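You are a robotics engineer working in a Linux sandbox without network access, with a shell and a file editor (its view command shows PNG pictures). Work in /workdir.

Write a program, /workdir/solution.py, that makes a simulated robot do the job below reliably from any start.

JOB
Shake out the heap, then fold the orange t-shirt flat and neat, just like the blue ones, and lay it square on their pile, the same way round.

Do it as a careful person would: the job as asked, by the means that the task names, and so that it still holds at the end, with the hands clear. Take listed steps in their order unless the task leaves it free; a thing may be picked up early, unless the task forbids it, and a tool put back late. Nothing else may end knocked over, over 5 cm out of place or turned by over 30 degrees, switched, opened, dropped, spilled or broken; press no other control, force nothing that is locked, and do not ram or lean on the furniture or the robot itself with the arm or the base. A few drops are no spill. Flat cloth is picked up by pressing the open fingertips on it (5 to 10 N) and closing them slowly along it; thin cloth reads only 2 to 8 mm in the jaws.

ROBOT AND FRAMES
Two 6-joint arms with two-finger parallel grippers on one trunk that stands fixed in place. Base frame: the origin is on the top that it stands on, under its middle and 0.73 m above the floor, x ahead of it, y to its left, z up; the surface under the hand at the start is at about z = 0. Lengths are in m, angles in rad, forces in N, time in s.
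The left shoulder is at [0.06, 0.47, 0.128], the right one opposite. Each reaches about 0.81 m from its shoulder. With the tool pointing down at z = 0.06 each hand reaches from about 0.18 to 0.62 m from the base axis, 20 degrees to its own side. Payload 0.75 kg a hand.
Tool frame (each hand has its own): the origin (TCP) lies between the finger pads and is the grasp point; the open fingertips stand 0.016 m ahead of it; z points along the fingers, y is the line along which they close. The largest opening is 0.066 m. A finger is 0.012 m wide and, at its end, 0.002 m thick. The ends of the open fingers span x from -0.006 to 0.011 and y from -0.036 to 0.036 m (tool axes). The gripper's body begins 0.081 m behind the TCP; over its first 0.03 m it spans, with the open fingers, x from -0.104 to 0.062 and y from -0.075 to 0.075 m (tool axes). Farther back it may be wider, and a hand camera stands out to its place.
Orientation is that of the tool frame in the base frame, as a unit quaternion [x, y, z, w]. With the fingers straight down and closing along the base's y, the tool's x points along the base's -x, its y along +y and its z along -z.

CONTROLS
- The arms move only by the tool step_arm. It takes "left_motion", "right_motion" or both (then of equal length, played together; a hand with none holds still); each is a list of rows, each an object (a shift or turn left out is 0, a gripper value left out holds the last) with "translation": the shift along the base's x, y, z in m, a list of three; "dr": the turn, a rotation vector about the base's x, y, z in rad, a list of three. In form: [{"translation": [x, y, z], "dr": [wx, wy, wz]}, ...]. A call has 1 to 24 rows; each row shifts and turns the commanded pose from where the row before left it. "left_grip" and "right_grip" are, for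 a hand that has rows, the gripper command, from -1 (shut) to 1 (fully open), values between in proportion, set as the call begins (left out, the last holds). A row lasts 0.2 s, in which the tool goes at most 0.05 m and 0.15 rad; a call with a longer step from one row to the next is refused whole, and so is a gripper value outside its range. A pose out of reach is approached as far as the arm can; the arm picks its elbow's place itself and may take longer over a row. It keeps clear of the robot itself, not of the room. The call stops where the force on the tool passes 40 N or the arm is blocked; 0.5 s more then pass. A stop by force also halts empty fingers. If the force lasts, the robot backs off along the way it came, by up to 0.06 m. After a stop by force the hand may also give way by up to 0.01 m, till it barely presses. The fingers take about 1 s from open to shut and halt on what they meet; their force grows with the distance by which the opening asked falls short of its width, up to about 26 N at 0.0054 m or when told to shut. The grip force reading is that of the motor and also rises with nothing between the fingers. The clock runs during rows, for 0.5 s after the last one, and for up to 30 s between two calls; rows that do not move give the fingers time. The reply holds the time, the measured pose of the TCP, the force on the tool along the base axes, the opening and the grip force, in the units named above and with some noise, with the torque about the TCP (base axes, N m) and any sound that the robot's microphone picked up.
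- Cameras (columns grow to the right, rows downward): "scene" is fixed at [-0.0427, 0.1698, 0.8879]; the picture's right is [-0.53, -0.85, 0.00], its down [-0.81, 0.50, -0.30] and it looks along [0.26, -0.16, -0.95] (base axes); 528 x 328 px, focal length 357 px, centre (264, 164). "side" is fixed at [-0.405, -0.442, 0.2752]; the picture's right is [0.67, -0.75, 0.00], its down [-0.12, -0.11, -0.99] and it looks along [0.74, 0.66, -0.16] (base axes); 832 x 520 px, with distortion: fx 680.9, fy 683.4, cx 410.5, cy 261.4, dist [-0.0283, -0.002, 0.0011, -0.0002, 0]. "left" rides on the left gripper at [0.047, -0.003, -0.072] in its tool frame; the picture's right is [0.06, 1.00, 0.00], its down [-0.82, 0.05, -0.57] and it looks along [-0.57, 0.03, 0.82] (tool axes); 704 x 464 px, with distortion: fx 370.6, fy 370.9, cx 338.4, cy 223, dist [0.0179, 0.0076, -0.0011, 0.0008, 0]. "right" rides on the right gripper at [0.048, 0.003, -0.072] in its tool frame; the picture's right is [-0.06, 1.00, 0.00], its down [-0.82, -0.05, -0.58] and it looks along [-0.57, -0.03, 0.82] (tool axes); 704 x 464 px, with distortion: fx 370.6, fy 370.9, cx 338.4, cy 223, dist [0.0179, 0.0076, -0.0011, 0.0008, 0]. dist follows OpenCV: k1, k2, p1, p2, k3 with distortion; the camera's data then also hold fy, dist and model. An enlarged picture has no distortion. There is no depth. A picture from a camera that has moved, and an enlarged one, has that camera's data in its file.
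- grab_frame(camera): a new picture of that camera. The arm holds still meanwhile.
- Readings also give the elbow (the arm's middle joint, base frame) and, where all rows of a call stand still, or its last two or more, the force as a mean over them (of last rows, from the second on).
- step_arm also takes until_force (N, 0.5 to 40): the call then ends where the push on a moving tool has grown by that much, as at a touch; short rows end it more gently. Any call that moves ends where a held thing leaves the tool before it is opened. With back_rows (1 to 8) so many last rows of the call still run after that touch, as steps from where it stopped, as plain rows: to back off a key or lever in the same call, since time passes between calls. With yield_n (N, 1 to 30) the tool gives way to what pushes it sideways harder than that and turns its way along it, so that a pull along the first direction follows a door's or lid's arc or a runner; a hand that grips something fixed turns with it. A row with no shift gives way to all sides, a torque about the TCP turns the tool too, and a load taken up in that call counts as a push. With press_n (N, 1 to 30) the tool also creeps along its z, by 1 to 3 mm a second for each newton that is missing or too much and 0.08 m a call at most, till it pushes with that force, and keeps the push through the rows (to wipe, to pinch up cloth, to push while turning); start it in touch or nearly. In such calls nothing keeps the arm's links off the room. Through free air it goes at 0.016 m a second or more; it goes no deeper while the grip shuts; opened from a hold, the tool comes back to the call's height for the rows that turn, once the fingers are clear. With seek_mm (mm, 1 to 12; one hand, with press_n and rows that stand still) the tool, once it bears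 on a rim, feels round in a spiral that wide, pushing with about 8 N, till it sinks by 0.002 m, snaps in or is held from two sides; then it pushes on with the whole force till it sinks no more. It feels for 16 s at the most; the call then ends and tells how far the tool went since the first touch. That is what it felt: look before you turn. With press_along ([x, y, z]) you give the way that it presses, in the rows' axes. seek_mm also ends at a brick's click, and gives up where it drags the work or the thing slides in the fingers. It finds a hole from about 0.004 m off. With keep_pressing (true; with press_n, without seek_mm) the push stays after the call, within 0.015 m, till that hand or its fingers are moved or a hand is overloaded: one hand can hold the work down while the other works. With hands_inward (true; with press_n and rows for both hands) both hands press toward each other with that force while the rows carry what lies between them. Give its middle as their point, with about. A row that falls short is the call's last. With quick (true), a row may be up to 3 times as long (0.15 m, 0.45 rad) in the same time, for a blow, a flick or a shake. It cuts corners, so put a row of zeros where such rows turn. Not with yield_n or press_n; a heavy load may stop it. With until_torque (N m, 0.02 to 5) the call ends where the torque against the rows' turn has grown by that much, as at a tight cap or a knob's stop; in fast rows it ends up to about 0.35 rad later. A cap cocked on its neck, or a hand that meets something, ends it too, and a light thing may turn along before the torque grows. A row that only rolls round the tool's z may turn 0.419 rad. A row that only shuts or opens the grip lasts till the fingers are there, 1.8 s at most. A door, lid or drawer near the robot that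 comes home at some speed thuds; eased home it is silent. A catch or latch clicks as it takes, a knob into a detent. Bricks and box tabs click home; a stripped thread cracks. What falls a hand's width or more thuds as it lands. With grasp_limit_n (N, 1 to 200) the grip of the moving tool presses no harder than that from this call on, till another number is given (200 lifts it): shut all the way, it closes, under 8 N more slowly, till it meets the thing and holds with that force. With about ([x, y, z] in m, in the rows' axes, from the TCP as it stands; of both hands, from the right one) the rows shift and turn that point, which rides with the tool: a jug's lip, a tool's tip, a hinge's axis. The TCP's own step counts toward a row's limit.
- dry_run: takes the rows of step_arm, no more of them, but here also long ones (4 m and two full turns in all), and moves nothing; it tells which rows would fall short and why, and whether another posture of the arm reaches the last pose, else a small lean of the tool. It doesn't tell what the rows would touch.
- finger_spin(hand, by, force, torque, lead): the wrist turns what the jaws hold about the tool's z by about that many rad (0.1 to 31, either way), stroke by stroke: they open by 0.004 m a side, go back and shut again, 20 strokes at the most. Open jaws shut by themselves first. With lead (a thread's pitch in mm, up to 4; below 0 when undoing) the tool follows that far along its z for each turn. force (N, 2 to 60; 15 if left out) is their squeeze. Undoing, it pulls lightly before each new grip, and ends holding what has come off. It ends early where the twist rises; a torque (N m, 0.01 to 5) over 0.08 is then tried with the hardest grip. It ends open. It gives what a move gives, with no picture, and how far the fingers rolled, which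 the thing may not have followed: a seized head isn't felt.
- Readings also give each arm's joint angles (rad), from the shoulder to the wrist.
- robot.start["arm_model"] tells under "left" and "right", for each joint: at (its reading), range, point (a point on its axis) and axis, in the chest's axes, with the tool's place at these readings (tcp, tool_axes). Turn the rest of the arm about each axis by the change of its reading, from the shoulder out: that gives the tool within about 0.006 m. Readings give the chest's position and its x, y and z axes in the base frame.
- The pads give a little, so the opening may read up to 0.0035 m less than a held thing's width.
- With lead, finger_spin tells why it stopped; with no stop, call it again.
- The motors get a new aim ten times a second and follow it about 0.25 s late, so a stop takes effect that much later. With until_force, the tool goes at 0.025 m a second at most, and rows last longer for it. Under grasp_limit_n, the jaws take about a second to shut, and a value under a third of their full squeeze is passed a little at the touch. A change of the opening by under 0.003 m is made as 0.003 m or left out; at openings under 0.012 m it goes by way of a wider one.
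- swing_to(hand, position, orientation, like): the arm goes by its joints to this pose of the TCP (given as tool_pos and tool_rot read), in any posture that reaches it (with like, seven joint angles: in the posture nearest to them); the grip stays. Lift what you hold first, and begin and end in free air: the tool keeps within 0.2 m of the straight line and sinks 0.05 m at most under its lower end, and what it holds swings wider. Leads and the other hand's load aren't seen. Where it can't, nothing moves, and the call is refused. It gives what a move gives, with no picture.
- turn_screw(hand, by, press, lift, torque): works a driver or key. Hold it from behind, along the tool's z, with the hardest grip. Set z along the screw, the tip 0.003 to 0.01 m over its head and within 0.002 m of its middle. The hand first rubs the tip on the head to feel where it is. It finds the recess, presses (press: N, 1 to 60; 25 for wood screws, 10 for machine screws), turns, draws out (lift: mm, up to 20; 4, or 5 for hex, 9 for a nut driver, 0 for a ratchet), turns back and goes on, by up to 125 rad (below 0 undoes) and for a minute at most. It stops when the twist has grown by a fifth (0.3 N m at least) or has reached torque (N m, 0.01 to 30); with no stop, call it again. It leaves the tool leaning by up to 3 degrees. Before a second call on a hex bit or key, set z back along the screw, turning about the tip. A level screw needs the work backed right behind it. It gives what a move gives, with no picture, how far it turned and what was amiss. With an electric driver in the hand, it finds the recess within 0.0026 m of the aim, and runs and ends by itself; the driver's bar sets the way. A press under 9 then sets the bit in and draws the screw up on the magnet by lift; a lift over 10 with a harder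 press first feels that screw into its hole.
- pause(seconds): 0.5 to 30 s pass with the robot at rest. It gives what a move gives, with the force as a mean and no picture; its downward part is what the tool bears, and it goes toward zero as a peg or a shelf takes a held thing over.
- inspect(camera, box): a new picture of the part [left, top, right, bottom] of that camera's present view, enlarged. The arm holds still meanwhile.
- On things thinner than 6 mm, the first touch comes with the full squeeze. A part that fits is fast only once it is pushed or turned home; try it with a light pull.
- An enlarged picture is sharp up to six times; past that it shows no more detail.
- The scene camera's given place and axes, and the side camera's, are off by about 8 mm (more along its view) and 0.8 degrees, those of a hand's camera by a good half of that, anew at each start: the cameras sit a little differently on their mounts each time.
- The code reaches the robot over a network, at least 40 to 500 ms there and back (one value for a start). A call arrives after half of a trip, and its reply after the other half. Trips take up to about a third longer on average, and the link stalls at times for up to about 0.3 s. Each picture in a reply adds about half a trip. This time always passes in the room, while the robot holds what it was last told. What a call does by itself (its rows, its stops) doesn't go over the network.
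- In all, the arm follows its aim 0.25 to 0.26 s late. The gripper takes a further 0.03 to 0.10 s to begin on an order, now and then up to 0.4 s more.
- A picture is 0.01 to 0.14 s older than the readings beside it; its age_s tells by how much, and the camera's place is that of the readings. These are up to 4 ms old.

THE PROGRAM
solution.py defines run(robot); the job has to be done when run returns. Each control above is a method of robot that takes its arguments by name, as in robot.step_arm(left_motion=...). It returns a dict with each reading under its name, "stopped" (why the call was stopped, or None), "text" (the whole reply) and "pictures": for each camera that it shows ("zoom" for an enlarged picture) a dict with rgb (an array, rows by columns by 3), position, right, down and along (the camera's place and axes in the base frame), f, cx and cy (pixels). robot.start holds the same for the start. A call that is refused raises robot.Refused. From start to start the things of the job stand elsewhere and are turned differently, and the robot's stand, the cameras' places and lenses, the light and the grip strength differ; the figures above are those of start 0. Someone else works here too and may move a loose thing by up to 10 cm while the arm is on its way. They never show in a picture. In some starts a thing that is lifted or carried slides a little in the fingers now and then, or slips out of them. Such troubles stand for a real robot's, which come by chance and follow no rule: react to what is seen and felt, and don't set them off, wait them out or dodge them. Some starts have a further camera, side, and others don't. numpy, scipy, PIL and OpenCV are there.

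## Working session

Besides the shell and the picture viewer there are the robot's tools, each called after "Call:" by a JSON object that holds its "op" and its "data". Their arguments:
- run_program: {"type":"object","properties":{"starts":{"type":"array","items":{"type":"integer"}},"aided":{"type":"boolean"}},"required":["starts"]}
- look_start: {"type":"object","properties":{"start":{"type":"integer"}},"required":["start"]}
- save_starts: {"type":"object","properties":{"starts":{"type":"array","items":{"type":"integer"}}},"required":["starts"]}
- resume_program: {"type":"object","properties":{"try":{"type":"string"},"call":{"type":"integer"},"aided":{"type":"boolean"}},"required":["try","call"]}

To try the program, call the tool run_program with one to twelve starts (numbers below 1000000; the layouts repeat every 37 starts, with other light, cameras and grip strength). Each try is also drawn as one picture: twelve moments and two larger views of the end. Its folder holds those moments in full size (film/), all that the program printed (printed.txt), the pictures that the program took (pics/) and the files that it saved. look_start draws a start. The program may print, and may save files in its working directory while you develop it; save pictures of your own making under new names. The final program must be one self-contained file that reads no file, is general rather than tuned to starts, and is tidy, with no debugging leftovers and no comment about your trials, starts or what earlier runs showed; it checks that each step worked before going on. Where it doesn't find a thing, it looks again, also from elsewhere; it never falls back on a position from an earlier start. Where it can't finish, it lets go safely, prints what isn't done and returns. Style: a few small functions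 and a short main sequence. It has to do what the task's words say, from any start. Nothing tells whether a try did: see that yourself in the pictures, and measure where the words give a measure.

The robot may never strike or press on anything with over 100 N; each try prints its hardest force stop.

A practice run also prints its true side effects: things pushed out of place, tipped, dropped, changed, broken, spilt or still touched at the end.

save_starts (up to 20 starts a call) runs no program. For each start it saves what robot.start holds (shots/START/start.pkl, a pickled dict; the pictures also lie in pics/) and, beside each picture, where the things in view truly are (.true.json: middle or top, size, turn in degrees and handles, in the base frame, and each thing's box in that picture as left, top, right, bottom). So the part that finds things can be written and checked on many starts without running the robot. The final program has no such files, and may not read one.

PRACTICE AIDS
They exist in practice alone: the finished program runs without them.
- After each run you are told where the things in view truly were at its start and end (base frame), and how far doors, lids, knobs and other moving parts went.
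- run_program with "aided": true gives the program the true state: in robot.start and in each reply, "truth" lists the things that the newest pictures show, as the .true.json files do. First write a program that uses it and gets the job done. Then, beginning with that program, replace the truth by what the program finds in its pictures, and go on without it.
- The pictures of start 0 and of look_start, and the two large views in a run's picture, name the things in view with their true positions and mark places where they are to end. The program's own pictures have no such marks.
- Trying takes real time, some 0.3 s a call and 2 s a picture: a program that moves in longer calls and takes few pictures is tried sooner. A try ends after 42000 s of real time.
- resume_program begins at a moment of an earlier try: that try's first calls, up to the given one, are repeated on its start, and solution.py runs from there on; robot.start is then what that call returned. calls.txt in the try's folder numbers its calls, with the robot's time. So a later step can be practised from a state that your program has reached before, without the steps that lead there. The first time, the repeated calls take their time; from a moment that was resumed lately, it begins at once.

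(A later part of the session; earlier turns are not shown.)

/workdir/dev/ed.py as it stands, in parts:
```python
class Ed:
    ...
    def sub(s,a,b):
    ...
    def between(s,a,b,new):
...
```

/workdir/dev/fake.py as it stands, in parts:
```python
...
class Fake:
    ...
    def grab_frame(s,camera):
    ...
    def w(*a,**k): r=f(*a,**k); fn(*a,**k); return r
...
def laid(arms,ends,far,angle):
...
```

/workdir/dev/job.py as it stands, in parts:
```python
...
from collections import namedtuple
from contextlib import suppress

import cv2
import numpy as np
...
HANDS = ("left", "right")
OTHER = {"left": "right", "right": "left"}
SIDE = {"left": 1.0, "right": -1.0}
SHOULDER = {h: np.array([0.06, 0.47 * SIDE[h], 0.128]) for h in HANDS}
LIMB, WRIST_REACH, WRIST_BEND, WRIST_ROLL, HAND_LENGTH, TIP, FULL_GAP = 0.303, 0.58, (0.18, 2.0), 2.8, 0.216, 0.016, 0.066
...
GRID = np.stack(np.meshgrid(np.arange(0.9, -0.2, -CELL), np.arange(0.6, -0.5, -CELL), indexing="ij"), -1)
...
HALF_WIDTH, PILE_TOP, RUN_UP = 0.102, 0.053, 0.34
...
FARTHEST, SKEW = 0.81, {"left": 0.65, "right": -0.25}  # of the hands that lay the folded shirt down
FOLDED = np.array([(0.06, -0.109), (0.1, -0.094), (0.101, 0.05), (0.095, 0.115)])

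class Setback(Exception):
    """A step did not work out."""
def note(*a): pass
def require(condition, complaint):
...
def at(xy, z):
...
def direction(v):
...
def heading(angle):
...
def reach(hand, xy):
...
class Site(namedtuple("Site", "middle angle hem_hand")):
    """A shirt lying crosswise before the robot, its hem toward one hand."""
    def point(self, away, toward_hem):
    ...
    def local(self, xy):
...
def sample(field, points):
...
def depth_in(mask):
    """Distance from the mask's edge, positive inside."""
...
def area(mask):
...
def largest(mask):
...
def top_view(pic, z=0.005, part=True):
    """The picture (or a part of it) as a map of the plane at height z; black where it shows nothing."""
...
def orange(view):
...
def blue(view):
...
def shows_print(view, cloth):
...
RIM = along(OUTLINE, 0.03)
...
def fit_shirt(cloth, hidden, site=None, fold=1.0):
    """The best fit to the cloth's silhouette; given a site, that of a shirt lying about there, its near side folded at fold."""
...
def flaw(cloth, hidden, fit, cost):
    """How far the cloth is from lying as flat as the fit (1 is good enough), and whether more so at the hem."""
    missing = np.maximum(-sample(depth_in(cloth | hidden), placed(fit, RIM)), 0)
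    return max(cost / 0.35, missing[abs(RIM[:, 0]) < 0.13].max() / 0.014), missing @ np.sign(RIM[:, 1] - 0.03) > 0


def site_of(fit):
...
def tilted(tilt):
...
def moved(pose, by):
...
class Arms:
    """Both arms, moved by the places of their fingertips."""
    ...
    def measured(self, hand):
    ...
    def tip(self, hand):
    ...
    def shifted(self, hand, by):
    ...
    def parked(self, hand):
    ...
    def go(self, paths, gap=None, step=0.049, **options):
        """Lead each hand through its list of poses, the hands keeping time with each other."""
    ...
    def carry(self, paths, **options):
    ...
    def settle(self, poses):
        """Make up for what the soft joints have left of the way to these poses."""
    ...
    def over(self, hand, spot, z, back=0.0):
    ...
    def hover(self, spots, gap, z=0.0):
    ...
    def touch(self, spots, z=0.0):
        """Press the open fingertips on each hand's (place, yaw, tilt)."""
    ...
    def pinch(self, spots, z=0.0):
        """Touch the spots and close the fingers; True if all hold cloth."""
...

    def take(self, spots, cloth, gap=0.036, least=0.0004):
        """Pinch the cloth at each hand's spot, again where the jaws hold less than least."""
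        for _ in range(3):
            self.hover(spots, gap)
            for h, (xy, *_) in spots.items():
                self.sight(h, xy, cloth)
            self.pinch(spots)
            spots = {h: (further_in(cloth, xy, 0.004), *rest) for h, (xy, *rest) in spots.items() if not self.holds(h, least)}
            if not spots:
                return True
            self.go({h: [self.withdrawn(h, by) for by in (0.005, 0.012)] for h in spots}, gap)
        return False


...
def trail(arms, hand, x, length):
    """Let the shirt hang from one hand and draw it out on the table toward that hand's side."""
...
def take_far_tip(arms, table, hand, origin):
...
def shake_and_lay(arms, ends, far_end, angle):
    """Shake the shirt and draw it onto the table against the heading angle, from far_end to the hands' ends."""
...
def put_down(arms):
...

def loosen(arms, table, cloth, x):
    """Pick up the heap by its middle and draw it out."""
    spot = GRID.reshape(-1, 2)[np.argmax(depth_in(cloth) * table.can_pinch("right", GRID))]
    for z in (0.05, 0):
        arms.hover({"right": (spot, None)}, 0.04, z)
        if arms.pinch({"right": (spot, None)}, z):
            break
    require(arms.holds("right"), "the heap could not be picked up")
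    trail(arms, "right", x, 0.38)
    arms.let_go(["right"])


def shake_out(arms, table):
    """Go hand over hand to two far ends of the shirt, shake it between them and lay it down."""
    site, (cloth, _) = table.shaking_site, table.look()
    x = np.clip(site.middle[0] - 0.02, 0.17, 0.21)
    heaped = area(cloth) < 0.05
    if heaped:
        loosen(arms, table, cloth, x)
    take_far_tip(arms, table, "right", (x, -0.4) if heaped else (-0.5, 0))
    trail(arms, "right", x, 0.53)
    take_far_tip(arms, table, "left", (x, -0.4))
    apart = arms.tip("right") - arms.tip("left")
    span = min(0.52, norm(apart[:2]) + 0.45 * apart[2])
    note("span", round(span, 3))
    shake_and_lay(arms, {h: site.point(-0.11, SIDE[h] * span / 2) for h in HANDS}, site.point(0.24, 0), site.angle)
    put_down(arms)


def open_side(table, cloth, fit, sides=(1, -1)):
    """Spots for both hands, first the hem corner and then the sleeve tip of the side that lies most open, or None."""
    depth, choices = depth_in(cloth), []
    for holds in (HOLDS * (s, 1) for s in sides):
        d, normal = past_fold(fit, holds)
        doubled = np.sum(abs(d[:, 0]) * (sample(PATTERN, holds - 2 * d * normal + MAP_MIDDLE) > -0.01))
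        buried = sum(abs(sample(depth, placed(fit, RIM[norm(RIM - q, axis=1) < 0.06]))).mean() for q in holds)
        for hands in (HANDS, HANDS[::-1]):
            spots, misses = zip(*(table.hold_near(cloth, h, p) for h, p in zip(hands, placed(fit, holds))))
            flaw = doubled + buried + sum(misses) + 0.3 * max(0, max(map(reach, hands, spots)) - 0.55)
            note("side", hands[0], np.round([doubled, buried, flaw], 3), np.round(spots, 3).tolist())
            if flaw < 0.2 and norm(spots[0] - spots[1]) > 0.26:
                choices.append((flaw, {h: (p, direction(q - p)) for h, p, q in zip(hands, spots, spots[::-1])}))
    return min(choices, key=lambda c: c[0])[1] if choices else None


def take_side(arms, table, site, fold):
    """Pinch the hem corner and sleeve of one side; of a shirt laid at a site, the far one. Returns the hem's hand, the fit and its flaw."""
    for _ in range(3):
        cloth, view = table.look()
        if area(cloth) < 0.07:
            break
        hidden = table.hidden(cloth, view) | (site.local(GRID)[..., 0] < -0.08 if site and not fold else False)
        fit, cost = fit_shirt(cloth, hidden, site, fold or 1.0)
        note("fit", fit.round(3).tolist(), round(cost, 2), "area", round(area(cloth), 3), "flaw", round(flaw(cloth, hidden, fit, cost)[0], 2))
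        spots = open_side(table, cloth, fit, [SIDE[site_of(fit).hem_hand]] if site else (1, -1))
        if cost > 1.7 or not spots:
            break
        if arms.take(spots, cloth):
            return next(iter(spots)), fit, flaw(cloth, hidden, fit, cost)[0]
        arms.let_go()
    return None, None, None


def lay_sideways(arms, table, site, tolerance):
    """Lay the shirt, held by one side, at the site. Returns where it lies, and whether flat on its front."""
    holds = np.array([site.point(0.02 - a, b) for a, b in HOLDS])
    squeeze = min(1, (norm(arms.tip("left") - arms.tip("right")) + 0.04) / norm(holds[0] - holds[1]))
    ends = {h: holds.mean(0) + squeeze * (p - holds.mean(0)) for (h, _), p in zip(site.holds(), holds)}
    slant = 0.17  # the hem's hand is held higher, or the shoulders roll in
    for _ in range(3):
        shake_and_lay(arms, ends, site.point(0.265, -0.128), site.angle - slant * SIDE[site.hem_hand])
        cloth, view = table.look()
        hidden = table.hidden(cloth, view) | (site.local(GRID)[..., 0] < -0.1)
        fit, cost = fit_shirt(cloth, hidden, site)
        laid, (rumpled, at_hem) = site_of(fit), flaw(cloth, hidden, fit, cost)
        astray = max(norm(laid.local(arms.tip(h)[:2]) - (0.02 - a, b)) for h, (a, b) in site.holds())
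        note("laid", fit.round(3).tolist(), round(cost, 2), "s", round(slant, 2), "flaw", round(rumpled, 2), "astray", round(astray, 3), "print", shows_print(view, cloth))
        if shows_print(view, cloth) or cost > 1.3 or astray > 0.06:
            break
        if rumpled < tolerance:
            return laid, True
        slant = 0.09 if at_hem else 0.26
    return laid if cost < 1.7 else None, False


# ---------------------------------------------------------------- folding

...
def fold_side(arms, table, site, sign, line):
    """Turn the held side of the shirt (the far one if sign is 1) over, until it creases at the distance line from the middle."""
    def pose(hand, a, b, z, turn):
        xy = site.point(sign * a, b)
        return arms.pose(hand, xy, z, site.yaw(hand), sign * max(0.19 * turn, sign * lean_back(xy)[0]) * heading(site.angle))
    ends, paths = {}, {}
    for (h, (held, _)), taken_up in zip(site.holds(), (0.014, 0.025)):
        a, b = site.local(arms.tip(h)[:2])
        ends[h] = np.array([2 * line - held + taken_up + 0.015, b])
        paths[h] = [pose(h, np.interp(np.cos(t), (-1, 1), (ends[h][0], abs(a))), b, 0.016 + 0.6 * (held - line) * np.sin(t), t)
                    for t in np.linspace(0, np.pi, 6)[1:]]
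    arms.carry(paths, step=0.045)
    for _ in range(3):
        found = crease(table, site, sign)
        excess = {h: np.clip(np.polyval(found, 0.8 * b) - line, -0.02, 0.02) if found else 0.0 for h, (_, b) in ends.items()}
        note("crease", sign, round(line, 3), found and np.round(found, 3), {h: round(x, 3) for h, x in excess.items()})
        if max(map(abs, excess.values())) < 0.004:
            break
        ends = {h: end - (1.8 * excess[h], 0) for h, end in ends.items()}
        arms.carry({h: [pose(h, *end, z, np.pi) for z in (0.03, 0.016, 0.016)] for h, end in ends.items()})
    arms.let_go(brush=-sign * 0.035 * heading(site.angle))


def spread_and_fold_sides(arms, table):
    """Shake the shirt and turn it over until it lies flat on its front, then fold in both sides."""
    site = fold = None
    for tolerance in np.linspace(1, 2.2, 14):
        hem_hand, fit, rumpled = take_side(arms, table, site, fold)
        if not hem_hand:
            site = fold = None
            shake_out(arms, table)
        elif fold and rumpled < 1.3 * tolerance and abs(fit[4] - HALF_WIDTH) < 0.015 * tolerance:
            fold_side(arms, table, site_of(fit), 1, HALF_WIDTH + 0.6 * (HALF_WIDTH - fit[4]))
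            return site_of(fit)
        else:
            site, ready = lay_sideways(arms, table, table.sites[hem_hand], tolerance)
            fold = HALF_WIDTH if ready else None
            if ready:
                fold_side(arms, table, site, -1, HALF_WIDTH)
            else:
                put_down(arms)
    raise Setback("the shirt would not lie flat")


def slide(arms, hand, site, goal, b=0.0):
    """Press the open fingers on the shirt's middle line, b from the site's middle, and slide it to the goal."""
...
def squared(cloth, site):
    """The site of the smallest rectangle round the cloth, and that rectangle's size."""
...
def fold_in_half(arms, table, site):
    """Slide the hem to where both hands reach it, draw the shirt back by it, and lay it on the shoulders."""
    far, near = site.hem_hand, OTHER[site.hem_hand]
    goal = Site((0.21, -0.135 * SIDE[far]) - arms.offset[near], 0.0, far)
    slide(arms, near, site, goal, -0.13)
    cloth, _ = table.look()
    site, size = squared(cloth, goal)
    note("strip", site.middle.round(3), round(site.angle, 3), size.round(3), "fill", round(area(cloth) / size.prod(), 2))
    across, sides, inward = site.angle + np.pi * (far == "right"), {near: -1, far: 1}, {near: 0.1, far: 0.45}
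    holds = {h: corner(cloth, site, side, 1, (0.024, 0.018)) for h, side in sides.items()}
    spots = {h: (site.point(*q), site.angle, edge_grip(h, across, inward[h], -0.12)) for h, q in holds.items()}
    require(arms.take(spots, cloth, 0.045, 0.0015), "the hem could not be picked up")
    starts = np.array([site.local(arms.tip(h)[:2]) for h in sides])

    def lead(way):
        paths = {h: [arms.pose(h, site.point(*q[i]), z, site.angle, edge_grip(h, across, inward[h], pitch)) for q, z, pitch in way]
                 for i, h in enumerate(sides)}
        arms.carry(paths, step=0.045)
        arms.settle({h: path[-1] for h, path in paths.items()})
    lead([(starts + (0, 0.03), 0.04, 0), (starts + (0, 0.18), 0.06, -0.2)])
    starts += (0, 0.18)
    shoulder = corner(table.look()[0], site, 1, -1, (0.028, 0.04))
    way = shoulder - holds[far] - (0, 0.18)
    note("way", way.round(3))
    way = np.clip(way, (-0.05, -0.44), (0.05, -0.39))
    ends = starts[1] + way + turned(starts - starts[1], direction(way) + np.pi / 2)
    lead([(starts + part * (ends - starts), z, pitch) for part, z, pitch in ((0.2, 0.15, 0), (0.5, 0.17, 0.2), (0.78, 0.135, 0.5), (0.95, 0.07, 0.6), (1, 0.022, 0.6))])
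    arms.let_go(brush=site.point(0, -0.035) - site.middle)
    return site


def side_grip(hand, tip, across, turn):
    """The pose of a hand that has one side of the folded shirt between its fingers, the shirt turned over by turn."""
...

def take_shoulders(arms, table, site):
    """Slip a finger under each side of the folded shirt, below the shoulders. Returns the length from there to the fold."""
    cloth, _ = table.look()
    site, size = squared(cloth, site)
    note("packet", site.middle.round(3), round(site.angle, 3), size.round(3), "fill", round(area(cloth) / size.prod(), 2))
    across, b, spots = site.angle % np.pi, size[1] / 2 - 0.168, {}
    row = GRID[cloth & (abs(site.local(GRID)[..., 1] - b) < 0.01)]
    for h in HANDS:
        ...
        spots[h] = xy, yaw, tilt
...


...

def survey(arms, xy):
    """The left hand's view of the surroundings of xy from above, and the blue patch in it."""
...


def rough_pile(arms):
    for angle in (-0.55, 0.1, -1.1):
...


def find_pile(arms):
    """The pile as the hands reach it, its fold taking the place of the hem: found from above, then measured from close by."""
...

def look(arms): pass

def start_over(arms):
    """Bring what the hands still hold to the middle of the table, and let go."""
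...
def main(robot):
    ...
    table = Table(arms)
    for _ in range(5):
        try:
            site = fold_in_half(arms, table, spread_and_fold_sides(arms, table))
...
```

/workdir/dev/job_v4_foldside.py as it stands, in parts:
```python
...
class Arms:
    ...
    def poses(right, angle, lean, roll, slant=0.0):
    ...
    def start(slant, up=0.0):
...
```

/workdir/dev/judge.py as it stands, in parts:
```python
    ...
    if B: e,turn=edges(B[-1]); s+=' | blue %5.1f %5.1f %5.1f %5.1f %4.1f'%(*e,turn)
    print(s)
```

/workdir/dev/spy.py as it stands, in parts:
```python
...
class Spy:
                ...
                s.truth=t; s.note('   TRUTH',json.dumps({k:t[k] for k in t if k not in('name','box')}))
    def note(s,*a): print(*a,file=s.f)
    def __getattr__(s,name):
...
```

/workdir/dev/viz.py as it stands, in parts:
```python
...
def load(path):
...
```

```bash
cd /workdir && cat dev/fake.py | head -70; python3 - <<'E'
import pickle
s=pickle.load(open('shots/3/start.pkl','rb'))
m=s['arm_model']['right']
print({k:v for k,v in m.items() if k!='joints'})
for j in m.get('joints',[]): print(j)
E
```

```text
"""Kinematic stand-in with a scripted cloth, only to catch coding errors before a slow run."""
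import glob, pickle, json, sys, os, numpy as np, cv2, time
sys.path.insert(0,'/workdir/dev')
from scipy.spatial.transform import Rotation as R
import job, viz
from job import *
def ik(h,p,r):
    w=np.array(p)-r.apply([0,0,0.2])-SHOULDER[h]; b=np.arctan2(w[1],w[0]); d=norm(w)
    f=np.arctan2(np.hypot(*w[:2]),w[2])+np.arccos(min(1,d/0.606)); z=(R.from_euler('ZY',[b,f]).inv()*r).apply([0,0,1])
    return d,np.arccos(z[2]),np.arctan2(z[1],z[0]),np.hypot(*w[:2])
class Fake:
    class Refused(Exception): pass
    def __init__(s,n):
        s.start=pickle.load(open(f'/workdir/shots/{n}/start.pkl','rb')); s.s=dict(s.start); s.s['text']=''; s.warn=[]; s.trace={h:[] for h in HANDS}
        k=sorted(glob.glob(f'/workdir/keep/*_start{n}/002_scene.png')); v=top_view(viz.load(k[0]) if k else s.start['pictures']['scene']); s.cloth=largest(orange(v)&(GRID[...,0]>-0.03))
        s.bg=cv2.inpaint(v,grown(s.cloth,0.03).astype('u1'),5,cv2.INPAINT_NS); s.bg[~grown(v.any(2),-0.004)]=110; s.v=v
    def step_arm(s,**k):
        s.s=dict(s.s); m=3 if k.get('quick') else 1; ns=set()
        for h in HANDS:
            rows=k.get(h+'_motion')
            if rows is None: assert h+'_grip' not in k; continue
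            assert 1<=len(rows)<=24; ns.add(len(rows)); json.dumps(k)
            for r in rows:
                d,w=np.array(r.get('translation',[0,0,0])),np.array(r.get('dr',[0,0,0.]))
                assert norm(d)<=0.05*m and norm(w)<=0.15*m,(d,w)
                p=s.s[h+'_tool_pos']=(s.s[h+'_tool_pos']+d).round(5).tolist(); rot=R.from_rotvec(w)*R.from_quat(s.s[h+'_tool_rot']); s.s[h+'_tool_rot']=rot.as_quat().tolist()
                dd,pitch,roll,rad=ik(h,p,rot); s.trace[h].append(p); s.roll(h,p,rot)
                if not(0.15<dd<0.602 and pitch<2.15 and (abs(roll)<1.7 and pitch>0.15 or abs(np.sin(roll))*pitch<0.03) and rad>0.04): s.warn.append((s.s['time_s'],h[0],np.round([dd,pitch,roll,rad],2).tolist(),np.round(p,2).tolist()))
            if h+'_grip' in k:
                assert -1<=k[h+'_grip']<=1; s.s[h+'_finger_gap']=max(0.005,(k[h+'_grip']+1)*0.033); s.s[h+'_gripper_force']=26 if k[h+'_grip']==-1 else 0
        assert len(ns)==1; s.s['time_s']=round(s.s['time_s']+0.75+0.2*ns.pop(),1); return s.s
    def roll(s,h,p,r):
        w=np.array(p)-r.apply([0,0,0.2])-SHOULDER[h]; b=np.arctan2(w[1],w[0])
        f=np.arctan2(np.hypot(*w[:2]),w[2])+np.arccos(min(1,norm(w)/0.606)); a,pitch,c=(R.from_euler('ZY',[b,f]).inv()*r).as_euler('ZYZ')
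        if pitch<0.1 or abs(a)>2.5: c+=a
        q=np.unwrap([s.s[h+'_joint angles'][6],-SIDE[h]*c])[1]; s.s[h+'_joint angles']=[-SIDE[h]*b,0,0,0,0,0,q]
        if abs(q)>2.97: s.warn.append((s.s['time_s'],h[0],'ROLL',round(q,2)))
    def grab_frame(s,camera):
        p=dict(s.start['pictures'][camera])
        if camera in HANDS:
            r=R.from_quat(s.s[camera+'_tool_rot'])*R.from_quat(s.start[camera+'_tool_rot']).inv()
            p['position']=s.s[camera+'_tool_pos']+r.apply(p['position']-s.start[camera+'_tool_pos'])
            for a in('right','down','along'): p[a]=r.apply(p[a])
        H,W=p['rgb'].shape[:2]; u,v=np.meshgrid(np.arange(W)+.5,np.arange(H)+.5)
        d=((u-p['cx'])/p['f'])[...,None]*p['right']+((v-p['cy'])/p['f'])[...,None]*p['down']+p['along']
        P=(p['position']+d*((0.005-p['position'][2])/np.minimum(d[...,2:],-1e-3)))[...,:2]-((0.012,-0.008) if camera in HANDS else 0)
        t=s.bg.copy(); t[s.cloth]=(200,100,50); c=((GRID[0,0]-P)/CELL).astype('f4')
        p['rgb']=cv2.remap(t,c[...,1],c[...,0],cv2.INTER_LINEAR,borderMode=cv2.BORDER_REPLICATE); return {'pictures':{camera:p}}
def F(arms): return arms.robot.__dict__.get("r",arms.robot)
def after(name,fn):
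    f=getattr(job,name)
    def w(*a,**k): r=f(*a,**k); fn(*a,**k); return r
    setattr(job,name,w)
def flat(site,rho): 
    th=site.angle+(0 if site.hem_hand=='left' else np.pi); return fit_depth(np.array([*site.middle,th,np.pi if site.hem_hand=='left' else 0,rho]),GRID)>0
def trailed(arms,h,middle,length): F(arms).cloth=norm((GRID-(middle,-0.08))/(0.07,0.43*length),axis=2)<1
def laid(arms,ends,far,angle):
    fr=sys._getframe(2)
    if fr.f_code.co_name=='lay_sideways': F(arms).cloth=flat(fr.f_locals['site'],0.3); return
    H,S=np.array([0.158,0.218]),np.array([-0.25,-0.12]); hh=HANDS[F(arms).variant]; a,b=arms.tip(hh)[:2],arms.tip(OTHER[hh])[:2]
    if hh=='right': H,S=H*(-1,1),S*(-1,1)
    th=direction(b-a)-direction(S-H); n=heading(direction(S-H)+np.pi/2); n*=np.sign(n[1])
    F(arms).cloth=fit_depth(np.array([*(a-turned(H,th)),th,direction(n),n@H]),GRID)>0; F(arms).D=F(arms).cloth
def folded(arms,table,site,sign,w=0): F(arms).cloth=flat(site,0.1)&((GRID-site.middle)@heading(site.angle)<(0.1 if sign>0 else 1)); F(arms).site=site
def slid(arms,hand,site,goal,b=0):
    q=goal.local(GRID); F(arms).cloth=(abs(q[...,0])<0.1)&(abs(q[...,1])<(0.23 if b else 0.115))
after('slide',slid); after('trail',trailed); after('shake_and_lay',laid); after('fold_side',folded)
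if __name__=='__main__':
    ims=[];L=[]
    for i,n in enumerate(sys.argv[1:]):
{'at': [1.11998, 0.69743, 0.0, 0.64507, -0.00017, 1.81567, 1.11823], 'range': [[-3.05433, 3.05433], [-1.81514, 1.22173], [0.0, 0.0], [0.03491, 3.10669], [-3.05433, 3.05433], [-1.8326, 2.19911], [-3.05433, 3.05433]], 'point': [[0.06, -0.47, -0.048], [0.06, -0.47, 0.0], [0.06, -0.47, 0.0], [0.1639, -0.2555, 0.1917], [0.2487, -0.0802, 0.237], [0.2912, 0.0075, 0.2596], [0.2904, 0.0059, 0.1549]], 'axis': [[0.0, 0.0, 1.0], [-0.9001, 0.4358, 0.0], [0.0, 0.0, 0.0], [-0.9001, 0.4358, 0.0], [0.4245, 0.8767, 0.2262], [-0.9, 0.4358, -0.0002], [-0.0071, -0.0151, -0.9999]], 'slides': [False, False, False, False, False, False, False], 'tcp': [0.2898, 0.0045, 0.0599], 'tool_axes': [[-1.0, -0.0009, 0.0064], [-0.001, 0.9999, -0.0151], [-0.0063, -0.0151, -0.9999]]}
```

```bash
cd /workdir && sed -n 70,100p dev/fake.py; cp dev/job.py dev/job_v13_041.py; cat > dev/kin.py <<'E'
"""Exact joint angles along a list of fingertip poses."""
import sys; sys.path.insert(0,'/workdir/dev')
from job import *
R=Rotation
def joints(h,poses):
    out=[];prev=None
    for p in poses:
        r=tilted(p[4:])*R.from_rotvec([0,0,p[3]])*R.from_quat([0,1,0,0]); w=p[:3]-r.apply([0,0,0.216])-SHOULDER[h]; d=norm(w); b=np.arctan2(w[1],w[0]); m=np.arctan2(np.hypot(*w[:2]),w[2])
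        up=m-np.arccos(np.clip((d*d+0.3058**2-0.09)/(2*d*0.3058),-1,1)); f=m+np.arccos(np.clip((d*d+0.09-0.3058**2)/(2*d*0.3),-1,1))
        a,pitch,c=(R.from_euler('ZY',[b,f]).inv()*r).as_euler('ZYZ'); s=[np.array([a,pitch,c]),np.array([a-np.pi*np.sign(a),-pitch,c-np.pi*np.sign(c)])]
        if prev is not None:
            s=[np.unwrap([prev,k],axis=0)[1] for k in s]; s.sort(key=lambda k:norm(k-prev))
        elif abs(a)>2.2: s=s[::-1]
        prev=s[0]; out.append([d,up-0.196,*prev[:2],-SIDE[h]*prev[2]])
    return np.array(out)  # span, joint 2, forearm roll, pitch, roll
E
cat > /tmp/k.py <<'E'
import sys,json; sys.path.insert(0,'/workdir/dev')
from kin import *
np.set_printoptions(precision=2,suppress=True,linewidth=170)
for mid,ang in [((0.24,-0.04),1.75),((0.22,-0.041),1.945),((0.2,-0.153),1.7),((0.2,-0.14),2.1),((0.22,-0.1),1.95),((0.25,-0.13),1.75)]:
    mid=np.array(mid)+(0.012,-0.01); held=mid-0.05*heading(ang+np.pi/2); print(mid,ang)
    for h in HANDS:
        P=[side_grip(h,at(held+b*heading(ang+np.pi/2)+SIDE[h]*w*heading(ang),z),ang,t) for w,b,z,t in [(0.117,0,0.02,0),(0.07,0,0.02,0),(0.07,0.01,0.06,0.35),(0.07,0.02,0.1,0.7),(0.07,0.03,0.16,1),(0.07,0.04,0.21,1.3),(0.07,0.05,0.27,1.6)]]
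        J=joints(h,P); print('  ',h[0],'span',J[[0,1,-1],0],'fr',J[:,2],'pitch',J[:,3],'roll',J[:,4])
E
python3 /tmp/k.py; grep -E "^17[0-5] " runs/041_start18/calls.txt | cut -c1-300 | head -3
```

```text
    for i,n in enumerate(sys.argv[1:]):
        log=[]; job.note=lambda *a:log.append(' '.join(map(str,a)))
        f=Fake(int(n.rstrip('lr'))); f.site=Site(np.zeros(2),0,'left'); f.variant=int(n[-1]=='r'); t=time.time(); job.main(f)
        print(n,'t',f.s['time_s'],'cpu',round(time.time()-t),[l for l in log if l.startswith(('SETBACK','site '+HANDS[f.variant]))],len(f.warn),list({w[0]:w for w in f.warn}.values())[:4])
        open('/tmp/fake.log','w').write('\n'.join(log))
        o=f.v[:,:,::-1].copy()
        for m,c in((f.D,(255,0,255)),(flat(f.site,0.3),(0,255,0))): o[m&~ndimage.binary_erosion(m,iterations=2)]=c
        for h,c in zip(HANDS,((255,255,0),(0,255,255))): cv2.polylines(o,[cells(np.array(f.trace[h])[:,:2])[:,::-1].copy()],False,c,1)
        ims.append(o[110:500]);L.append(n)
    viz.sheet(ims,4,'/workdir/pics/m0.png',size=(385,273),labels=L)
[ 0.25 -0.05] 1.75
   l span [0.38 0.42 0.44] fr [-1.3  -1.3  -1.26 -1.17 -0.96 -0.66 -0.26] pitch [1.03 1.   0.97 0.88 0.8  0.74 0.77] roll [2.4  2.5  2.37 2.28 2.37 2.51 2.73]
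   r span [0.3  0.33 0.4 ] fr [1.5  1.46 1.51 1.5  1.23 1.07 0.97] pitch [0.76 0.67 0.68 0.72 0.81 0.94 1.12] roll [-0.72 -0.55 -0.81 -1.06 -1.01 -1.18 -1.47]
[ 0.23 -0.05] 1.945
   l span [0.32 0.36 0.44] fr [-1.53 -1.55 -1.52 -1.35 -0.9  -0.33  0.13] pitch [0.82 0.8  0.74 0.61 0.53 0.55 0.74] roll [2.36 2.42 2.29 2.3  2.63 3.03 3.29]
   r span [0.32 0.33 0.42] fr [1.52 1.55 1.5  1.35 1.16 1.05 0.98] pitch [0.91 0.82 0.84 0.88 0.99 1.13 1.3 ] roll [-0.88 -0.78 -0.97 -1.05 -1.08 -1.28 -1.59]
[ 0.21 -0.16] 1.7
   l span [0.45 0.49 0.52] fr [-1.33 -1.27 -1.21 -1.09 -0.83 -0.49 -0.13] pitch [0.93 0.93 0.9  0.81 0.76 0.74 0.83] roll [2.61 2.75 2.62 2.53 2.63 2.78 2.93]
   r span [0.2  0.22 0.33] fr [1.53 1.49 1.56 1.37 1.14 1.03 0.97] pitch [0.96 0.79 0.85 0.9  1.04 1.19 1.38] roll [-1.14 -0.84 -1.12 -1.15 -1.09 -1.27 -1.58]
[ 0.21 -0.15] 2.1
   l span [0.39 0.42 0.52] fr [-1.35 -1.34 -1.29 -1.09 -0.3   0.19  0.41] pitch [0.49 0.5  0.45 0.32 0.36 0.6  0.93] roll [2.94 2.97 2.84 2.83 3.45 3.74 3.7 ]
   r span [0.31 0.3  0.4 ] fr [1.2  1.33 1.24 1.14 1.03 0.97 0.95] pitch [1.12 1.04 1.09 1.16 1.31 1.45 1.63] roll [-0.95 -0.94 -1.07 -1.2  -1.27 -1.51 -1.83]
[ 0.23 -0.11] 1.95
   l span [0.37 0.41 0.48] fr [-1.53 -1.53 -1.49 -1.28 -0.78 -0.22  0.18] pitch [0.75 0.73 0.67 0.55 0.5  0.57 0.79] roll [2.5  2.56 2.42 2.45 2.8  3.18 3.35]
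   r span [0.3 0.3 0.4] fr [1.4  1.53 1.41 1.28 1.12 1.03 0.98] pitch [1.   0.92 0.94 1.   1.12 1.26 1.44] roll [-0.94 -0.93 -1.04 -1.13 -1.17 -1.38 -1.69]
[ 0.26 -0.14] 1.75
   l span [0.45 0.49 0.51] fr [-1.3  -1.25 -1.2  -1.08 -0.85 -0.54 -0.18] pitch [0.97 0.96 0.94 0.85 0.79 0.76 0.83] roll [2.6  2.74 2.6  2.5  2.58 2.7  2.85]
   r span [0.26 0.28 0.37] fr [1.49 1.54 1.51 1.34 1.15 1.04 0.98] pitch [0.96 0.86 0.89 0.93 1.05 1.2  1.37] roll [-1.01 -0.9  -1.08 -1.14 -1.14 -1.34 -1.64]
170 311.3 s step_arm
171 315.0 s step_arm
172 317.6 s step_arm
```

```bash
cd /workdir && cat dev/ed.py dev/resume.py && PYTHONPATH=dev python3 - <<'E'
from ed import Ed
with Ed() as e:
    e.sub('''    slopes = np.arccos(wrists[:, 2] / span) + np.arccos(np.minimum(span / (2 * LIMB), 1))
''','''    upper, slopes = np.arccos(wrists[:, 2] / span) + np.arccos(np.minimum(span / (2 * LIMB), 1)) * [[-1], [1]]
''')
    e.sub('''np.maximum(span - WRIST_REACH, 0) + abs(''','''np.maximum(span - WRIST_REACH, 0) + np.maximum(upper - UPPER_ARM_LEAN, 0) + abs(''')
    e.sub('''LIMB, WRIST_REACH, WRIST_BEND, WRIST_ROLL, HAND_LENGTH, TIP, FULL_GAP = 0.303, 0.58, (0.18, 2.0), 2.8, 0.216, 0.016, 0.066
''','''LIMB, HAND_LENGTH, TIP, FULL_GAP = 0.303, 0.216, 0.016, 0.066
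FARTHEST, UPPER_ARM_LEAN, WRIST_REACH, WRIST_BEND, WRIST_ROLL = 0.803, 1.38, 0.58, (0.18, 2.0), 2.8
''')
    e.sub('''FARTHEST, SKEW = 0.81, {"left"''','''SKEW = {"left"''')
    e.between('''        for h, end in ends.items():
            pose = self.measured(h)''','''        require(not self.now["stopped"]''','''        pressed = np.array(options.get("press_along", (0, 0, 0)))
        for h in ends:
            pose = self.measured(h)
            ends[h] = moved(ends[h], ((pose - ends[h])[:3] @ pressed + 0.006) * pressed)
            sag = 0.01 if rows[h][-1]["translation"][2] < -0.01 else 0.05  # friction holds a rising arm low
            lag = np.clip(ends[h] - pose, (-0.01, -0.01, -0.01, -0.1, -0.1, -0.1), (0.01, 0.01, sag, 0.1, 0.1, 0.1))
            self.aim[h] = pose if self.now["stopped"] else pose + lag
''')
    e.sub('''    def let_go(self''','''    def apart(self):
        return (self.tip("left") - self.tip("right"))[:2]

    def tauten(self, hand, force=1):
        """Draw one hand away from the other until the cloth between them is taut."""
        before = norm(self.apart())
        self.carry({hand: 12 * [self.aim[hand]]}, press_n=force, press_along=at(SIDE[hand] * heading(direction(self.apart())), 0).tolist())
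        note("taut", hand, round(before, 3), round(norm(self.apart()), 3))

    def let_go(self''')
E
grep -n "def call" -A16 dev/job.py
cat > /tmp/k2.py <<'E'
import sys,json; sys.path.insert(0,'/workdir/dev')
from kin import *
import job
np.set_printoptions(precision=3,suppress=True,linewidth=170)
job.FARTHEST=0.9
for z in (0.075,0.14):
  for r in (0.76,0.78,0.79,0.80,0.805,0.81):
    p=side_grip('right',at(SHOULDER['right'][:2]+r*heading(1.03),z),0.6,np.pi); print(z,r,round(norm(p[4:]),2),joints('right',[p])[0])
E
python3 /tmp/k2.py
```

```text
class Ed:
    def __init__(s,p='/workdir/dev/job.py'): s.p=p; s.s=open(p).read()
    def sub(s,a,b):
        assert a in s.s,a
        s.s=s.s.replace(a,b)
    def between(s,a,b,new):
        i=s.s.index(a); j=s.s.index(b,i+1) if b else len(s.s); s.s=s.s[:i]+new+s.s[j:]
    def __enter__(s): return s
    def __exit__(s,t,*a):
        if t is None: open(s.p,'w').write(s.s)
import glob, traceback, viz, job
from spy import Spy
def resumed(fn, run):
    def go(robot):
        robot=Spy(robot); job.note=robot.note
        try:
            view=job.Table.view; job.Table.view=lambda s: job.top_view(viz.load(f'/workdir/runs/{run}/pics/002_scene.png'))
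            arms=job.Arms(robot); table=job.Table(robot,arms.offset); job.Table.view=view
            fn(robot,arms,table)
        except Exception: robot.note('EXC',traceback.format_exc()[-500:]); print('EXC')
    return go
429:    def call(self, rows, ends, gap, **options):
430-        grips = {} if gap is None else {h + "_grip": 2 * gap / FULL_GAP - 1 for h in rows}
431-        self.now = self.robot.step_arm(**{h + "_motion": r for h, r in rows.items()}, **grips, **options)
432-        pressed = np.array(options.get("press_along", (0, 0, 0)))
433-        for h in ends:
434-            pose = self.measured(h)
435-            ends[h] = moved(ends[h], ((pose - ends[h])[:3] @ pressed + 0.006) * pressed)
436-            sag = 0.01 if rows[h][-1]["translation"][2] < -0.01 else 0.05  # friction holds a rising arm low
437-            lag = np.clip(ends[h] - pose, (-0.01, -0.01, -0.01, -0.1, -0.1, -0.1), (0.01, 0.01, sag, 0.1, 0.1, 0.1))
438-            self.aim[h] = pose if self.now["stopped"] else pose + lag
439-        require(not self.now["stopped"], self.now["stopped"])
440-        require(all(norm((ends[h] - self.aim[h])[:2]) < 0.03 for h in ends), "an arm fell short of its aim")
441-
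442-    def go(self, paths, gap=None, step=0.049, **options):
443-        """Lead each hand through its list of poses, the hands keeping time with each other."""
444-        rows, poses = {h: [] for h in paths}, {h: [self.aim[h]] for h in paths}
445-        for i in range(max(map(len, paths.values()))):
0.075 0.76 1.01 [ 0.58   0.98  -0.088  0.375 -1.388]
0.075 0.78 1.16 [ 0.583  1.045 -0.     0.189 -1.498]
0.075 0.79 1.19 [ 0.59   1.103 -0.     0.197 -1.503]
0.075 0.8 1.23 [ 0.597  1.171 -0.     0.198 -1.51 ]
0.075 0.805 1.26 [ 0.599  1.21  -0.     0.187 -1.515]
0.075 0.81 0.64 [ 0.692  1.2   -0.     1.106 -1.426]
0.14 0.76 1.09 [ 0.58   0.89  -0.102  0.388 -1.387]
0.14 0.78 1.24 [ 0.582  0.952  0.     0.186 -1.512]
0.14 0.79 1.27 [ 0.589  1.009 -0.     0.189 -1.517]
0.14 0.8 1.31 [ 0.595  1.075 -0.     0.185 -1.524]
0.14 0.805 1.33 [ 0.599  1.116 -0.     0.191 -1.527]
0.14 0.81 1.36 [ 0.602  1.162 -0.     0.186 -1.533]
```

```bash
cd /workdir && PYTHONPATH=dev python3 - <<'E'
from ed import Ed
with Ed() as e:
    e.sub('''    upper, slopes = np.arccos(wrists[:, 2] / span) + np.arccos(np.minimum(span / (2 * LIMB), 1)) * [[-1], [1]]
''','''    slopes = np.arccos(wrists[:, 2] / span) + np.arccos(np.minimum(span / (2 * LIMB), 1))
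''')
    e.sub(' + np.maximum(upper - UPPER_ARM_LEAN, 0)','')
    e.sub('FARTHEST, UPPER_ARM_LEAN, WRIST_REACH, WRIST_BEND, WRIST_ROLL = 0.803, 1.38,','FARTHEST, WRIST_REACH, WRIST_BEND, WRIST_ROLL = 0.803,')
    e.between('def loosen(','def open_side','''def loosen(arms, table, cloth, x):
    """Pick up the heap by its middle, be it on the table or on the pile, and draw it out."""
    spot = GRID.reshape(-1, 2)[np.argmax(depth_in(cloth))]
    hand = "right" if reach("right", spot) < 0.7 else "left"
    for z in np.maximum((0.05, 0), 0.065 * (hand == "left" and not sample(table.free, spot))):
        arms.hover({hand: (spot, None)}, 0.04, z)
        if arms.pinch({hand: (spot, None)}, z):
            break
    arms.carry({hand: [arms.shifted(hand, (0, 0, 0.22))]})
    trail(arms, hand, x, 0.38)
    arms.let_go([hand])


def shake_out(arms, table):
    """Go hand over hand to two far ends of the shirt, shake it between them and lay it down."""
    site, (cloth, _) = table.shaking_site, table.look()
    x = np.clip(site.middle[0] - 0.02, 0.17, 0.21)
    heaped = area(cloth & table.free) < 0.05
    if heaped:
        loosen(arms, table, cloth, x)
    take_far_tip(arms, table, "right", (x, -0.4) if heaped else (-0.5, 0))
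    trail(arms, "right", x, 0.53)
    take_far_tip(arms, table, "left", (x, -0.4))
    span = min(0.52, norm(arms.apart()) + 0.45 * arms.tip("right")[2])
    note("span", round(span, 3))
    shake_and_lay(arms, {h: site.point(-0.11, SIDE[h] * span / 2) for h in HANDS}, site.point(0.24, 0), site.angle)
    put_down(arms)


''')
    e.sub('if cost > 1.7 or not spots:','if cost > 1.25 or not spots:')
    e.between('def lay_sideways','# ---------------------------------------------------------------- folding','''def lay_sideways(arms, table, site, tolerance):
    """Lay the shirt, held by one side, at the site. Returns where it lies, and whether flat on its front."""
    holds = {h: site.point(0.02 - a, b) for h, (a, b) in site.holds()}
    middle, line = (holds["left"] + holds["right"]) / 2, heading(direction(holds["left"] - holds["right"]))
    span = min(0.34, norm(arms.apart()) + 0.01)
    arms.carry({h: [arms.pose(h, middle + 0.2 * heading(site.angle) + SIDE[h] * span / 2 * line, 0.36, site.yaw(h))] for h in HANDS}, step=0.07)
    arms.tauten("left")
    ends = {h: middle + SIDE[h] * np.clip(norm(arms.apart()), span, 0.41) / 2 * line for h in HANDS}
    for slant in (0.14, 0.25):  # the hem's hand is held higher, or the shoulders roll in
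        shake_and_lay(arms, ends, site.point(0.265, -0.128), site.angle - slant * SIDE[site.hem_hand])
        cloth, view = table.look()
        hidden = table.hidden(cloth, view) | (site.local(GRID)[..., 0] < -0.1)
        fit, cost = fit_shirt(cloth, hidden, site)
        laid, (rumpled, at_hem) = site_of(fit), flaw(cloth, hidden, fit, cost)
        astray = max(norm(laid.local(arms.tip(h)[:2]) - (0.02 - a, b)) for h, (a, b) in laid.holds())
        note("laid", fit.round(3).tolist(), round(cost, 2), "s", round(slant, 2), "flaw", round(rumpled, 2), "astray", round(astray, 3), "print", shows_print(view, cloth))
        foldable = astray < 0.075 and not shows_print(view, cloth)
        if not foldable or rumpled < tolerance or at_hem:
            break
    return laid, foldable and rumpled < tolerance


''')
    e.sub('''    return max(cost / 0.35, missing[abs(RIM[:, 0]) < 0.13].max() / 0.014), missing''','''    allowed = np.where(RIM[:, 1] > 0, 0.024, 0.014)
    return max(cost / 0.5, (missing / allowed)[abs(RIM[:, 0]) < 0.13].max()), missing''')
    e.sub('''        ends[h] = np.array([2 * line - held + taken_up + 0.015, b])
''','''        held = min(held, abs(a) + 0.04)
        ends[h] = np.array([2 * line - held + taken_up + 0.015 * (sign < 0), b])
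''')
    e.sub('1.8 * excess[h]','1.6 * excess[h]')
    e.sub('np.linspace(1, 2.2, 14)','np.linspace(1, 1.7, 14)')
    e.sub('''"fill", round(area(cloth) / size.prod(), 2))
    across, sides,''','''"fill", round(area(cloth) / size.prod(), 2))
    require(0.19 < size[0] < 0.24 and size[1] > 0.45, "the sides are not folded in neatly")
    across, sides,''')
    e.sub('(0.028, 0.04))','(0.028, 0.058))')
    e.sub('(0.05, -0.39))','(0.05, -0.33))')
    e.between('def take_shoulders','def survey','''def take_shoulders(arms, table, site, below):
    """Slip a finger under each side of the folded shirt, so far below the collar. Returns the length from there to the fold."""
    for _ in range(3):
        cloth, _ = table.look()
        site, size = squared(cloth, site)
        note("packet", site.middle.round(3), round(site.angle, 3), size.round(3), "fill", round(area(cloth) / size.prod(), 2))
        require(all(abs(size - (0.22, 0.255)) < 0.03), "the shirt is not folded to the size of the others")
        across, b, spots = site.angle % np.pi, below - size[1] / 2, {}
        row = GRID[cloth & (abs(site.local(GRID)[..., 1] - b) < 0.01)]
        for h in HANDS:
            edge = row[np.argmax(SIDE[h] * row @ heading(across))]
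            xy = site.point(site.local(edge)[0], b) + SIDE[h] * 0.012 * heading(across)
            _, _, _, yaw, *tilt = side_grip(h, at(xy, 0.02), across, 0)
            spots[h] = xy, yaw, tilt
        if arms.scoop(spots, {h: -SIDE[h] * 0.052 * heading(across) for h in HANDS}):
            return size[1] - below
        arms.slip_out()
    raise Setback("the folded shirt could not be picked up")


def turn_collar_away(arms, table, site, pile):
    """Slide the folded shirt round to where each hand gets at one side, the left one clear of the pile."""
    middles = np.linspace((0.245, -0.04), (0.19, -0.18), 15)
    middle = middles[np.argmin(np.maximum(pile.local(middles + (0.14, 0.23))[:, 0], -0.16))]
    hand = OTHER[site.hem_hand]
    goal = Site(middle - arms.offset[hand], 1.78 - np.pi * (site.hem_hand == "right"), site.hem_hand)
    for _ in range(3):
        site, _ = squared(table.look()[0], site)
        if abs(site.angle - goal.angle) < 0.14:
            break
        slide(arms, hand, site, goal)
        site = goal
    return site


def lay_on_pile(arms, table, site, pile):
    """Lift the shirt by its shoulders, which turns its front up, and draw it onto the pile, the fold first."""
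    short = max(0, reach("right", pile.point(-0.083, -0.052)) - FARTHEST)
    below = 0.072 + min(short, 0.016)
    drop = take_shoulders(arms, table, turn_collar_away(arms, table, site, pile), below)
    held, across = (arms.aim["left"] + arms.aim["right"])[:2] / 2, direction(arms.apart())
    arms.offset = {h: np.zeros(2) for h in HANDS}
    end = (below - drop) / 2
    arm = pile.point(-0.083, end) - SHOULDER["right"][:2]
    pile = pile._replace(middle=pile.middle - arm * max(0, 1 - FARTHEST / norm(arm)))
    note("span", round(norm(arms.apart()), 3), drop, short)
    look(arms)

    def lead(way, **options):
        span = norm(arms.apart())
        paths = {h: [side_grip(h, at((x, y) + SIDE[h] * span / 2 * heading(angle), z), angle, turn) for x, y, z, angle, turn in way] for h in HANDS}
        for rest in (0, -1, -1):  # a stretched arm may cut a move short
            with suppress(Setback):
                arms.go({h: path[rest:] for h, path in paths.items()}, **options)
                break
        arms.settle({h: path[-1] for h, path in paths.items()})
        note("off", [(arms.measured(h) - paths[h][-1]).round(3)[:3] for h in HANDS])

    def rising(b, z, angle, turn):
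        return [*held + b * heading(across + np.pi / 2), z, angle, turn]

    def landing(ahead, up, turn):
        return [*pile.point(0, end + ahead * drop), PILE_TOP + up * drop, pile.angle, turn]
    lead([rising(0.02, 0.1, across, 0.7), rising(0.04, 0.19, min(across, 1.7), 1.25), rising(0, 0.1 + drop, 1.45, 1.7)])
    arms.tauten("left")
    look(arms)
    lead([*np.linspace(rising(0, 0.1 + drop, 1.45, 1.7), landing(1.1, 1.25, 1.9), 5)[1:], landing(1.08, 0.95, 2), landing(0.6, 0.7, 2.4),
          landing(0.2, 0.4, 2.9), landing(0, 0.13, np.pi)], step=0.04)
    look(arms)
    arms.slip_out()


''')
    e.sub('''    def take(self, spots''','''    def scoop(self, spots, shifts):
        """Touch the table at the spots, slide a finger under the cloth and close; True if both hands hold all its layers."""
        self.hover(spots, 0.045, 0.019)
        self.touch(spots, 0.019)
        for move in (partial(self.press, force=3), self.go, self.go):
            with suppress(Setback):
                move({h: [self.shifted(h, at(spots[h][0] + shifts[h] + self.offset[h] - self.aim[h][:2], 0.002))] for h in spots}, step=0.0035)
                break
        self.go({h: 5 * [self.aim[h]] for h in spots}, 0)
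        return all(self.holds(h, 0.0045) for h in spots)

    def slip_out(self):
        """Open both hands and draw their lower fingers out from under the cloth; then park."""
        paths = {}
        for h in HANDS:
            out, sinks = -heading(direction(self.aim[h][4:])), 0.02 * (reach(h, self.aim[h][:2]) > 0.72)  # a stretched arm sinks as it draws back
            paths[h] = [self.shifted(h, at(0.055 * part * out, up + sinks * part)) for part, up in ((0, 0.007), (0, 0.012), (0, 0.014), (0.5, 0.018), (1, 0.02))]
        self.go(paths, 0.05, 0.02)
        self.let_go(gap=0.05)

    def take(self, spots''')
    e.sub('from contextlib import suppress\n','from contextlib import suppress\nfrom functools import partial\n')
    e.between('def survey','def rough_pile','''def survey(arms, xy, z=PILE_TOP):
    """The left hand's view of the surroundings of xy from above, and the blue patch in it."""
    yaw = direction(xy - SHOULDER["left"][:2])
    arms.go({"left": [arms.pose("left", xy - 0.175 * heading(yaw), 0.32, yaw)]}, FULL_GAP, 0.09)
    view = top_view(arms.robot.grab_frame(camera="left")["pictures"]["left"], z)
    return largest(blue(view)), view


''')
    e.sub('def look(arms): pass','''def check_pile(arms, pile):
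    """Make sure from above that the shirt lies front up and square on the pile."""
    uncovered, view = survey(arms, pile.middle, PILE_TOP + 0.02)
    arms.go({"left": [arms.parked("left")]}, step=0.09)
    cloth = largest(orange(view))
    require(area(cloth) > 0.03, "the shirt does not cover the pile")
    site, size = squared(cloth, pile)
    edges = abs(pile.local(site.middle)) + abs(size - PILE_SIZE) / 2
    note("result", pile.local(site.middle).round(3), round(site.angle - pile.angle, 3), size.round(3), "fill", round(area(cloth) / size.prod(), 2), "blue", round(area(uncovered), 4), shows_print(view, cloth))


def look(arms): pass''')
    e.sub('FOLDED = np','PILE_SIZE = np.array([0.21, 0.235])\nFOLDED = np')
    e.between('    for _ in range(5):\n        try:',None,'''    for _ in range(12):
        try:
            site = fold_in_half(arms, table, spread_and_fold_sides(arms, table))
            pile = find_pile(arms)
            lay_on_pile(arms, table, site, pile)
            check_pile(arms, pile)
            return
        except Setback as e:
            note("SETBACK", e)
            start_over(arms)
''')
E
cat > dev/batch.py <<'E'
import sys, traceback; sys.path.insert(0,'/workdir/dev')
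import job
from job import *
from spy import Spy
def run(robot):
    robot=Spy(robot,limit=300); job.note=robot.note
    job.look=lambda a:[robot.grab_frame(camera=c) for c in("side",) if c in robot.start["pictures"]]
    lay,half,check,taut=job.lay_on_pile,job.fold_in_half,job.check_pile,job.Arms.tauten
    st={'force':(1,3)[int(robot.start['left_tool_pos'][0]*1e4)%2],'n':0}; robot.note('FORCE',st['force'])
    def half2(*a): robot.limit=420; return half(*a)
    def taut2(arms,hand):
        if not st['force']: return
        st['n']+=1
        try:
            taut(arms,hand,st['force'])
            if st['n']==1: taut(arms,OTHER[hand],st['force'])
        except Setback: st['force']=0; raise
    def check2(arms,pile):
        job.look(arms); check(arms,pile); robot.note('DONE')
        for a in (0.06,0,-0.06):
            spot={'left':(pile.point(a,0.09),None)}
            arms.go({'left':[arms.over('left',spot['left'],0.14)]},FULL_GAP,0.09); arms.touch(spot,0.062); arms.go({'left':[arms.shifted('left',(0,0,0.08))]})
        job.look(arms); check(arms,pile)
    job.fold_in_half,job.check_pile,job.Arms.tauten=half2,check2,taut2
    try: job.main(robot)
    except Exception: robot.note('EXC',traceback.format_exc()[-400:])
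E
PYTHONPATH=dev python3 - <<'E'
from ed import Ed
with Ed('/workdir/dev/spy.py') as e:
    e.sub('''    def note(s''','''            if 'blue' in t['name'] and t['centre'][2]>0.035 and (t['centre'],t['yaw'])!=s.__dict__.get('blue'):
                s.blue=t['centre'],t['yaw']; s.note('   BLUE',json.dumps(s.blue))
    def note(s''')
with Ed('/workdir/dev/judge.py') as e:
    e.between("    if B:","    print(s)","    if B: s+=' | blue moved (%.1f,%.1f) %.0f'%(*100*(pile.local(np.array(B[-1][0][:2]))-pile.local(np.array(B[0][0][:2]))),B[-1][1]-B[0][1])\n")
with Ed('/workdir/dev/fake.py') as e:
    e.sub("(0.23 if b else 0.115)","(0.235 if b else 0.122)")
    e.sub("if __name__==","job.check_pile=lambda a,p:None\nif __name__==")
E
python3 dev/fake.py 22l 10r 0r 2l; tail -12 /tmp/fake.log
```

```text
22l t 177.1 cpu 4 ['site left [ 0.212  0.023 -0.   ] 0.0', 'site left [ 0.206 -0.004  0.193] 0.8'] 0 []
10r t 158.3 cpu 15 ['site right [ 0.214  0.015 -0.325] 4.2', 'SETBACK the blue pile was not found', 'SETBACK the shirt hangs bunched up', 'SETBACK the shirt hangs bunched up', 'SETBACK the shirt hangs bunched up', 'SETBACK the shirt hangs bunched up', 'SETBACK the shirt hangs bunched up', 'SETBACK the shirt hangs bunched up', 'SETBACK the shirt hangs bunched up', 'SETBACK the shirt hangs bunched up', 'SETBACK the shirt hangs bunched up', 'SETBACK the shirt hangs bunched up', 'SETBACK the shirt hangs bunched up'] 1 [(108.2, 'l', [0.6, 1.84, 0.12, 0.56], [0.13, -0.09, 0.14])]
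0r t 178.9 cpu 4 ['site right [ 0.207 -0.005 -0.347] 12.2'] 1 [(102.8, 'l', [0.6, 1.84, 0.12, 0.56], [0.13, -0.09, 0.14])]
2l t 180.8 cpu 4 ['site left [ 0.207  0.026 -0.   ] 0.0', 'site left [0.205 0.007 0.28 ] 3.8'] 0 []
sight right [0.124 0.088] [ 0.012 -0.008] 0.001
sight left [0.274 0.089] [ 0.012 -0.008] 0.0
way [-0.046 -0.537]
collar [0.6 1.5 1.8 2. ]
sight left [0.472 0.123] [0.04  0.012] 0.022
sight left [0.472 0.123] [0.05  0.006] 0.015
pile [0.584 0.265] -64.1
packet [ 0.233 -0.032] 1.78 [0.203 0.247] fill 0.98
span 0.115 0.15879568186135692 0.18607085459596184
off [array([-0.,  0., -0.]), array([0., 0., 0.])]
taut left 0.115 0.115
off [array([-0.,  0., -0.]), array([ 0., -0.,  0.])]
```

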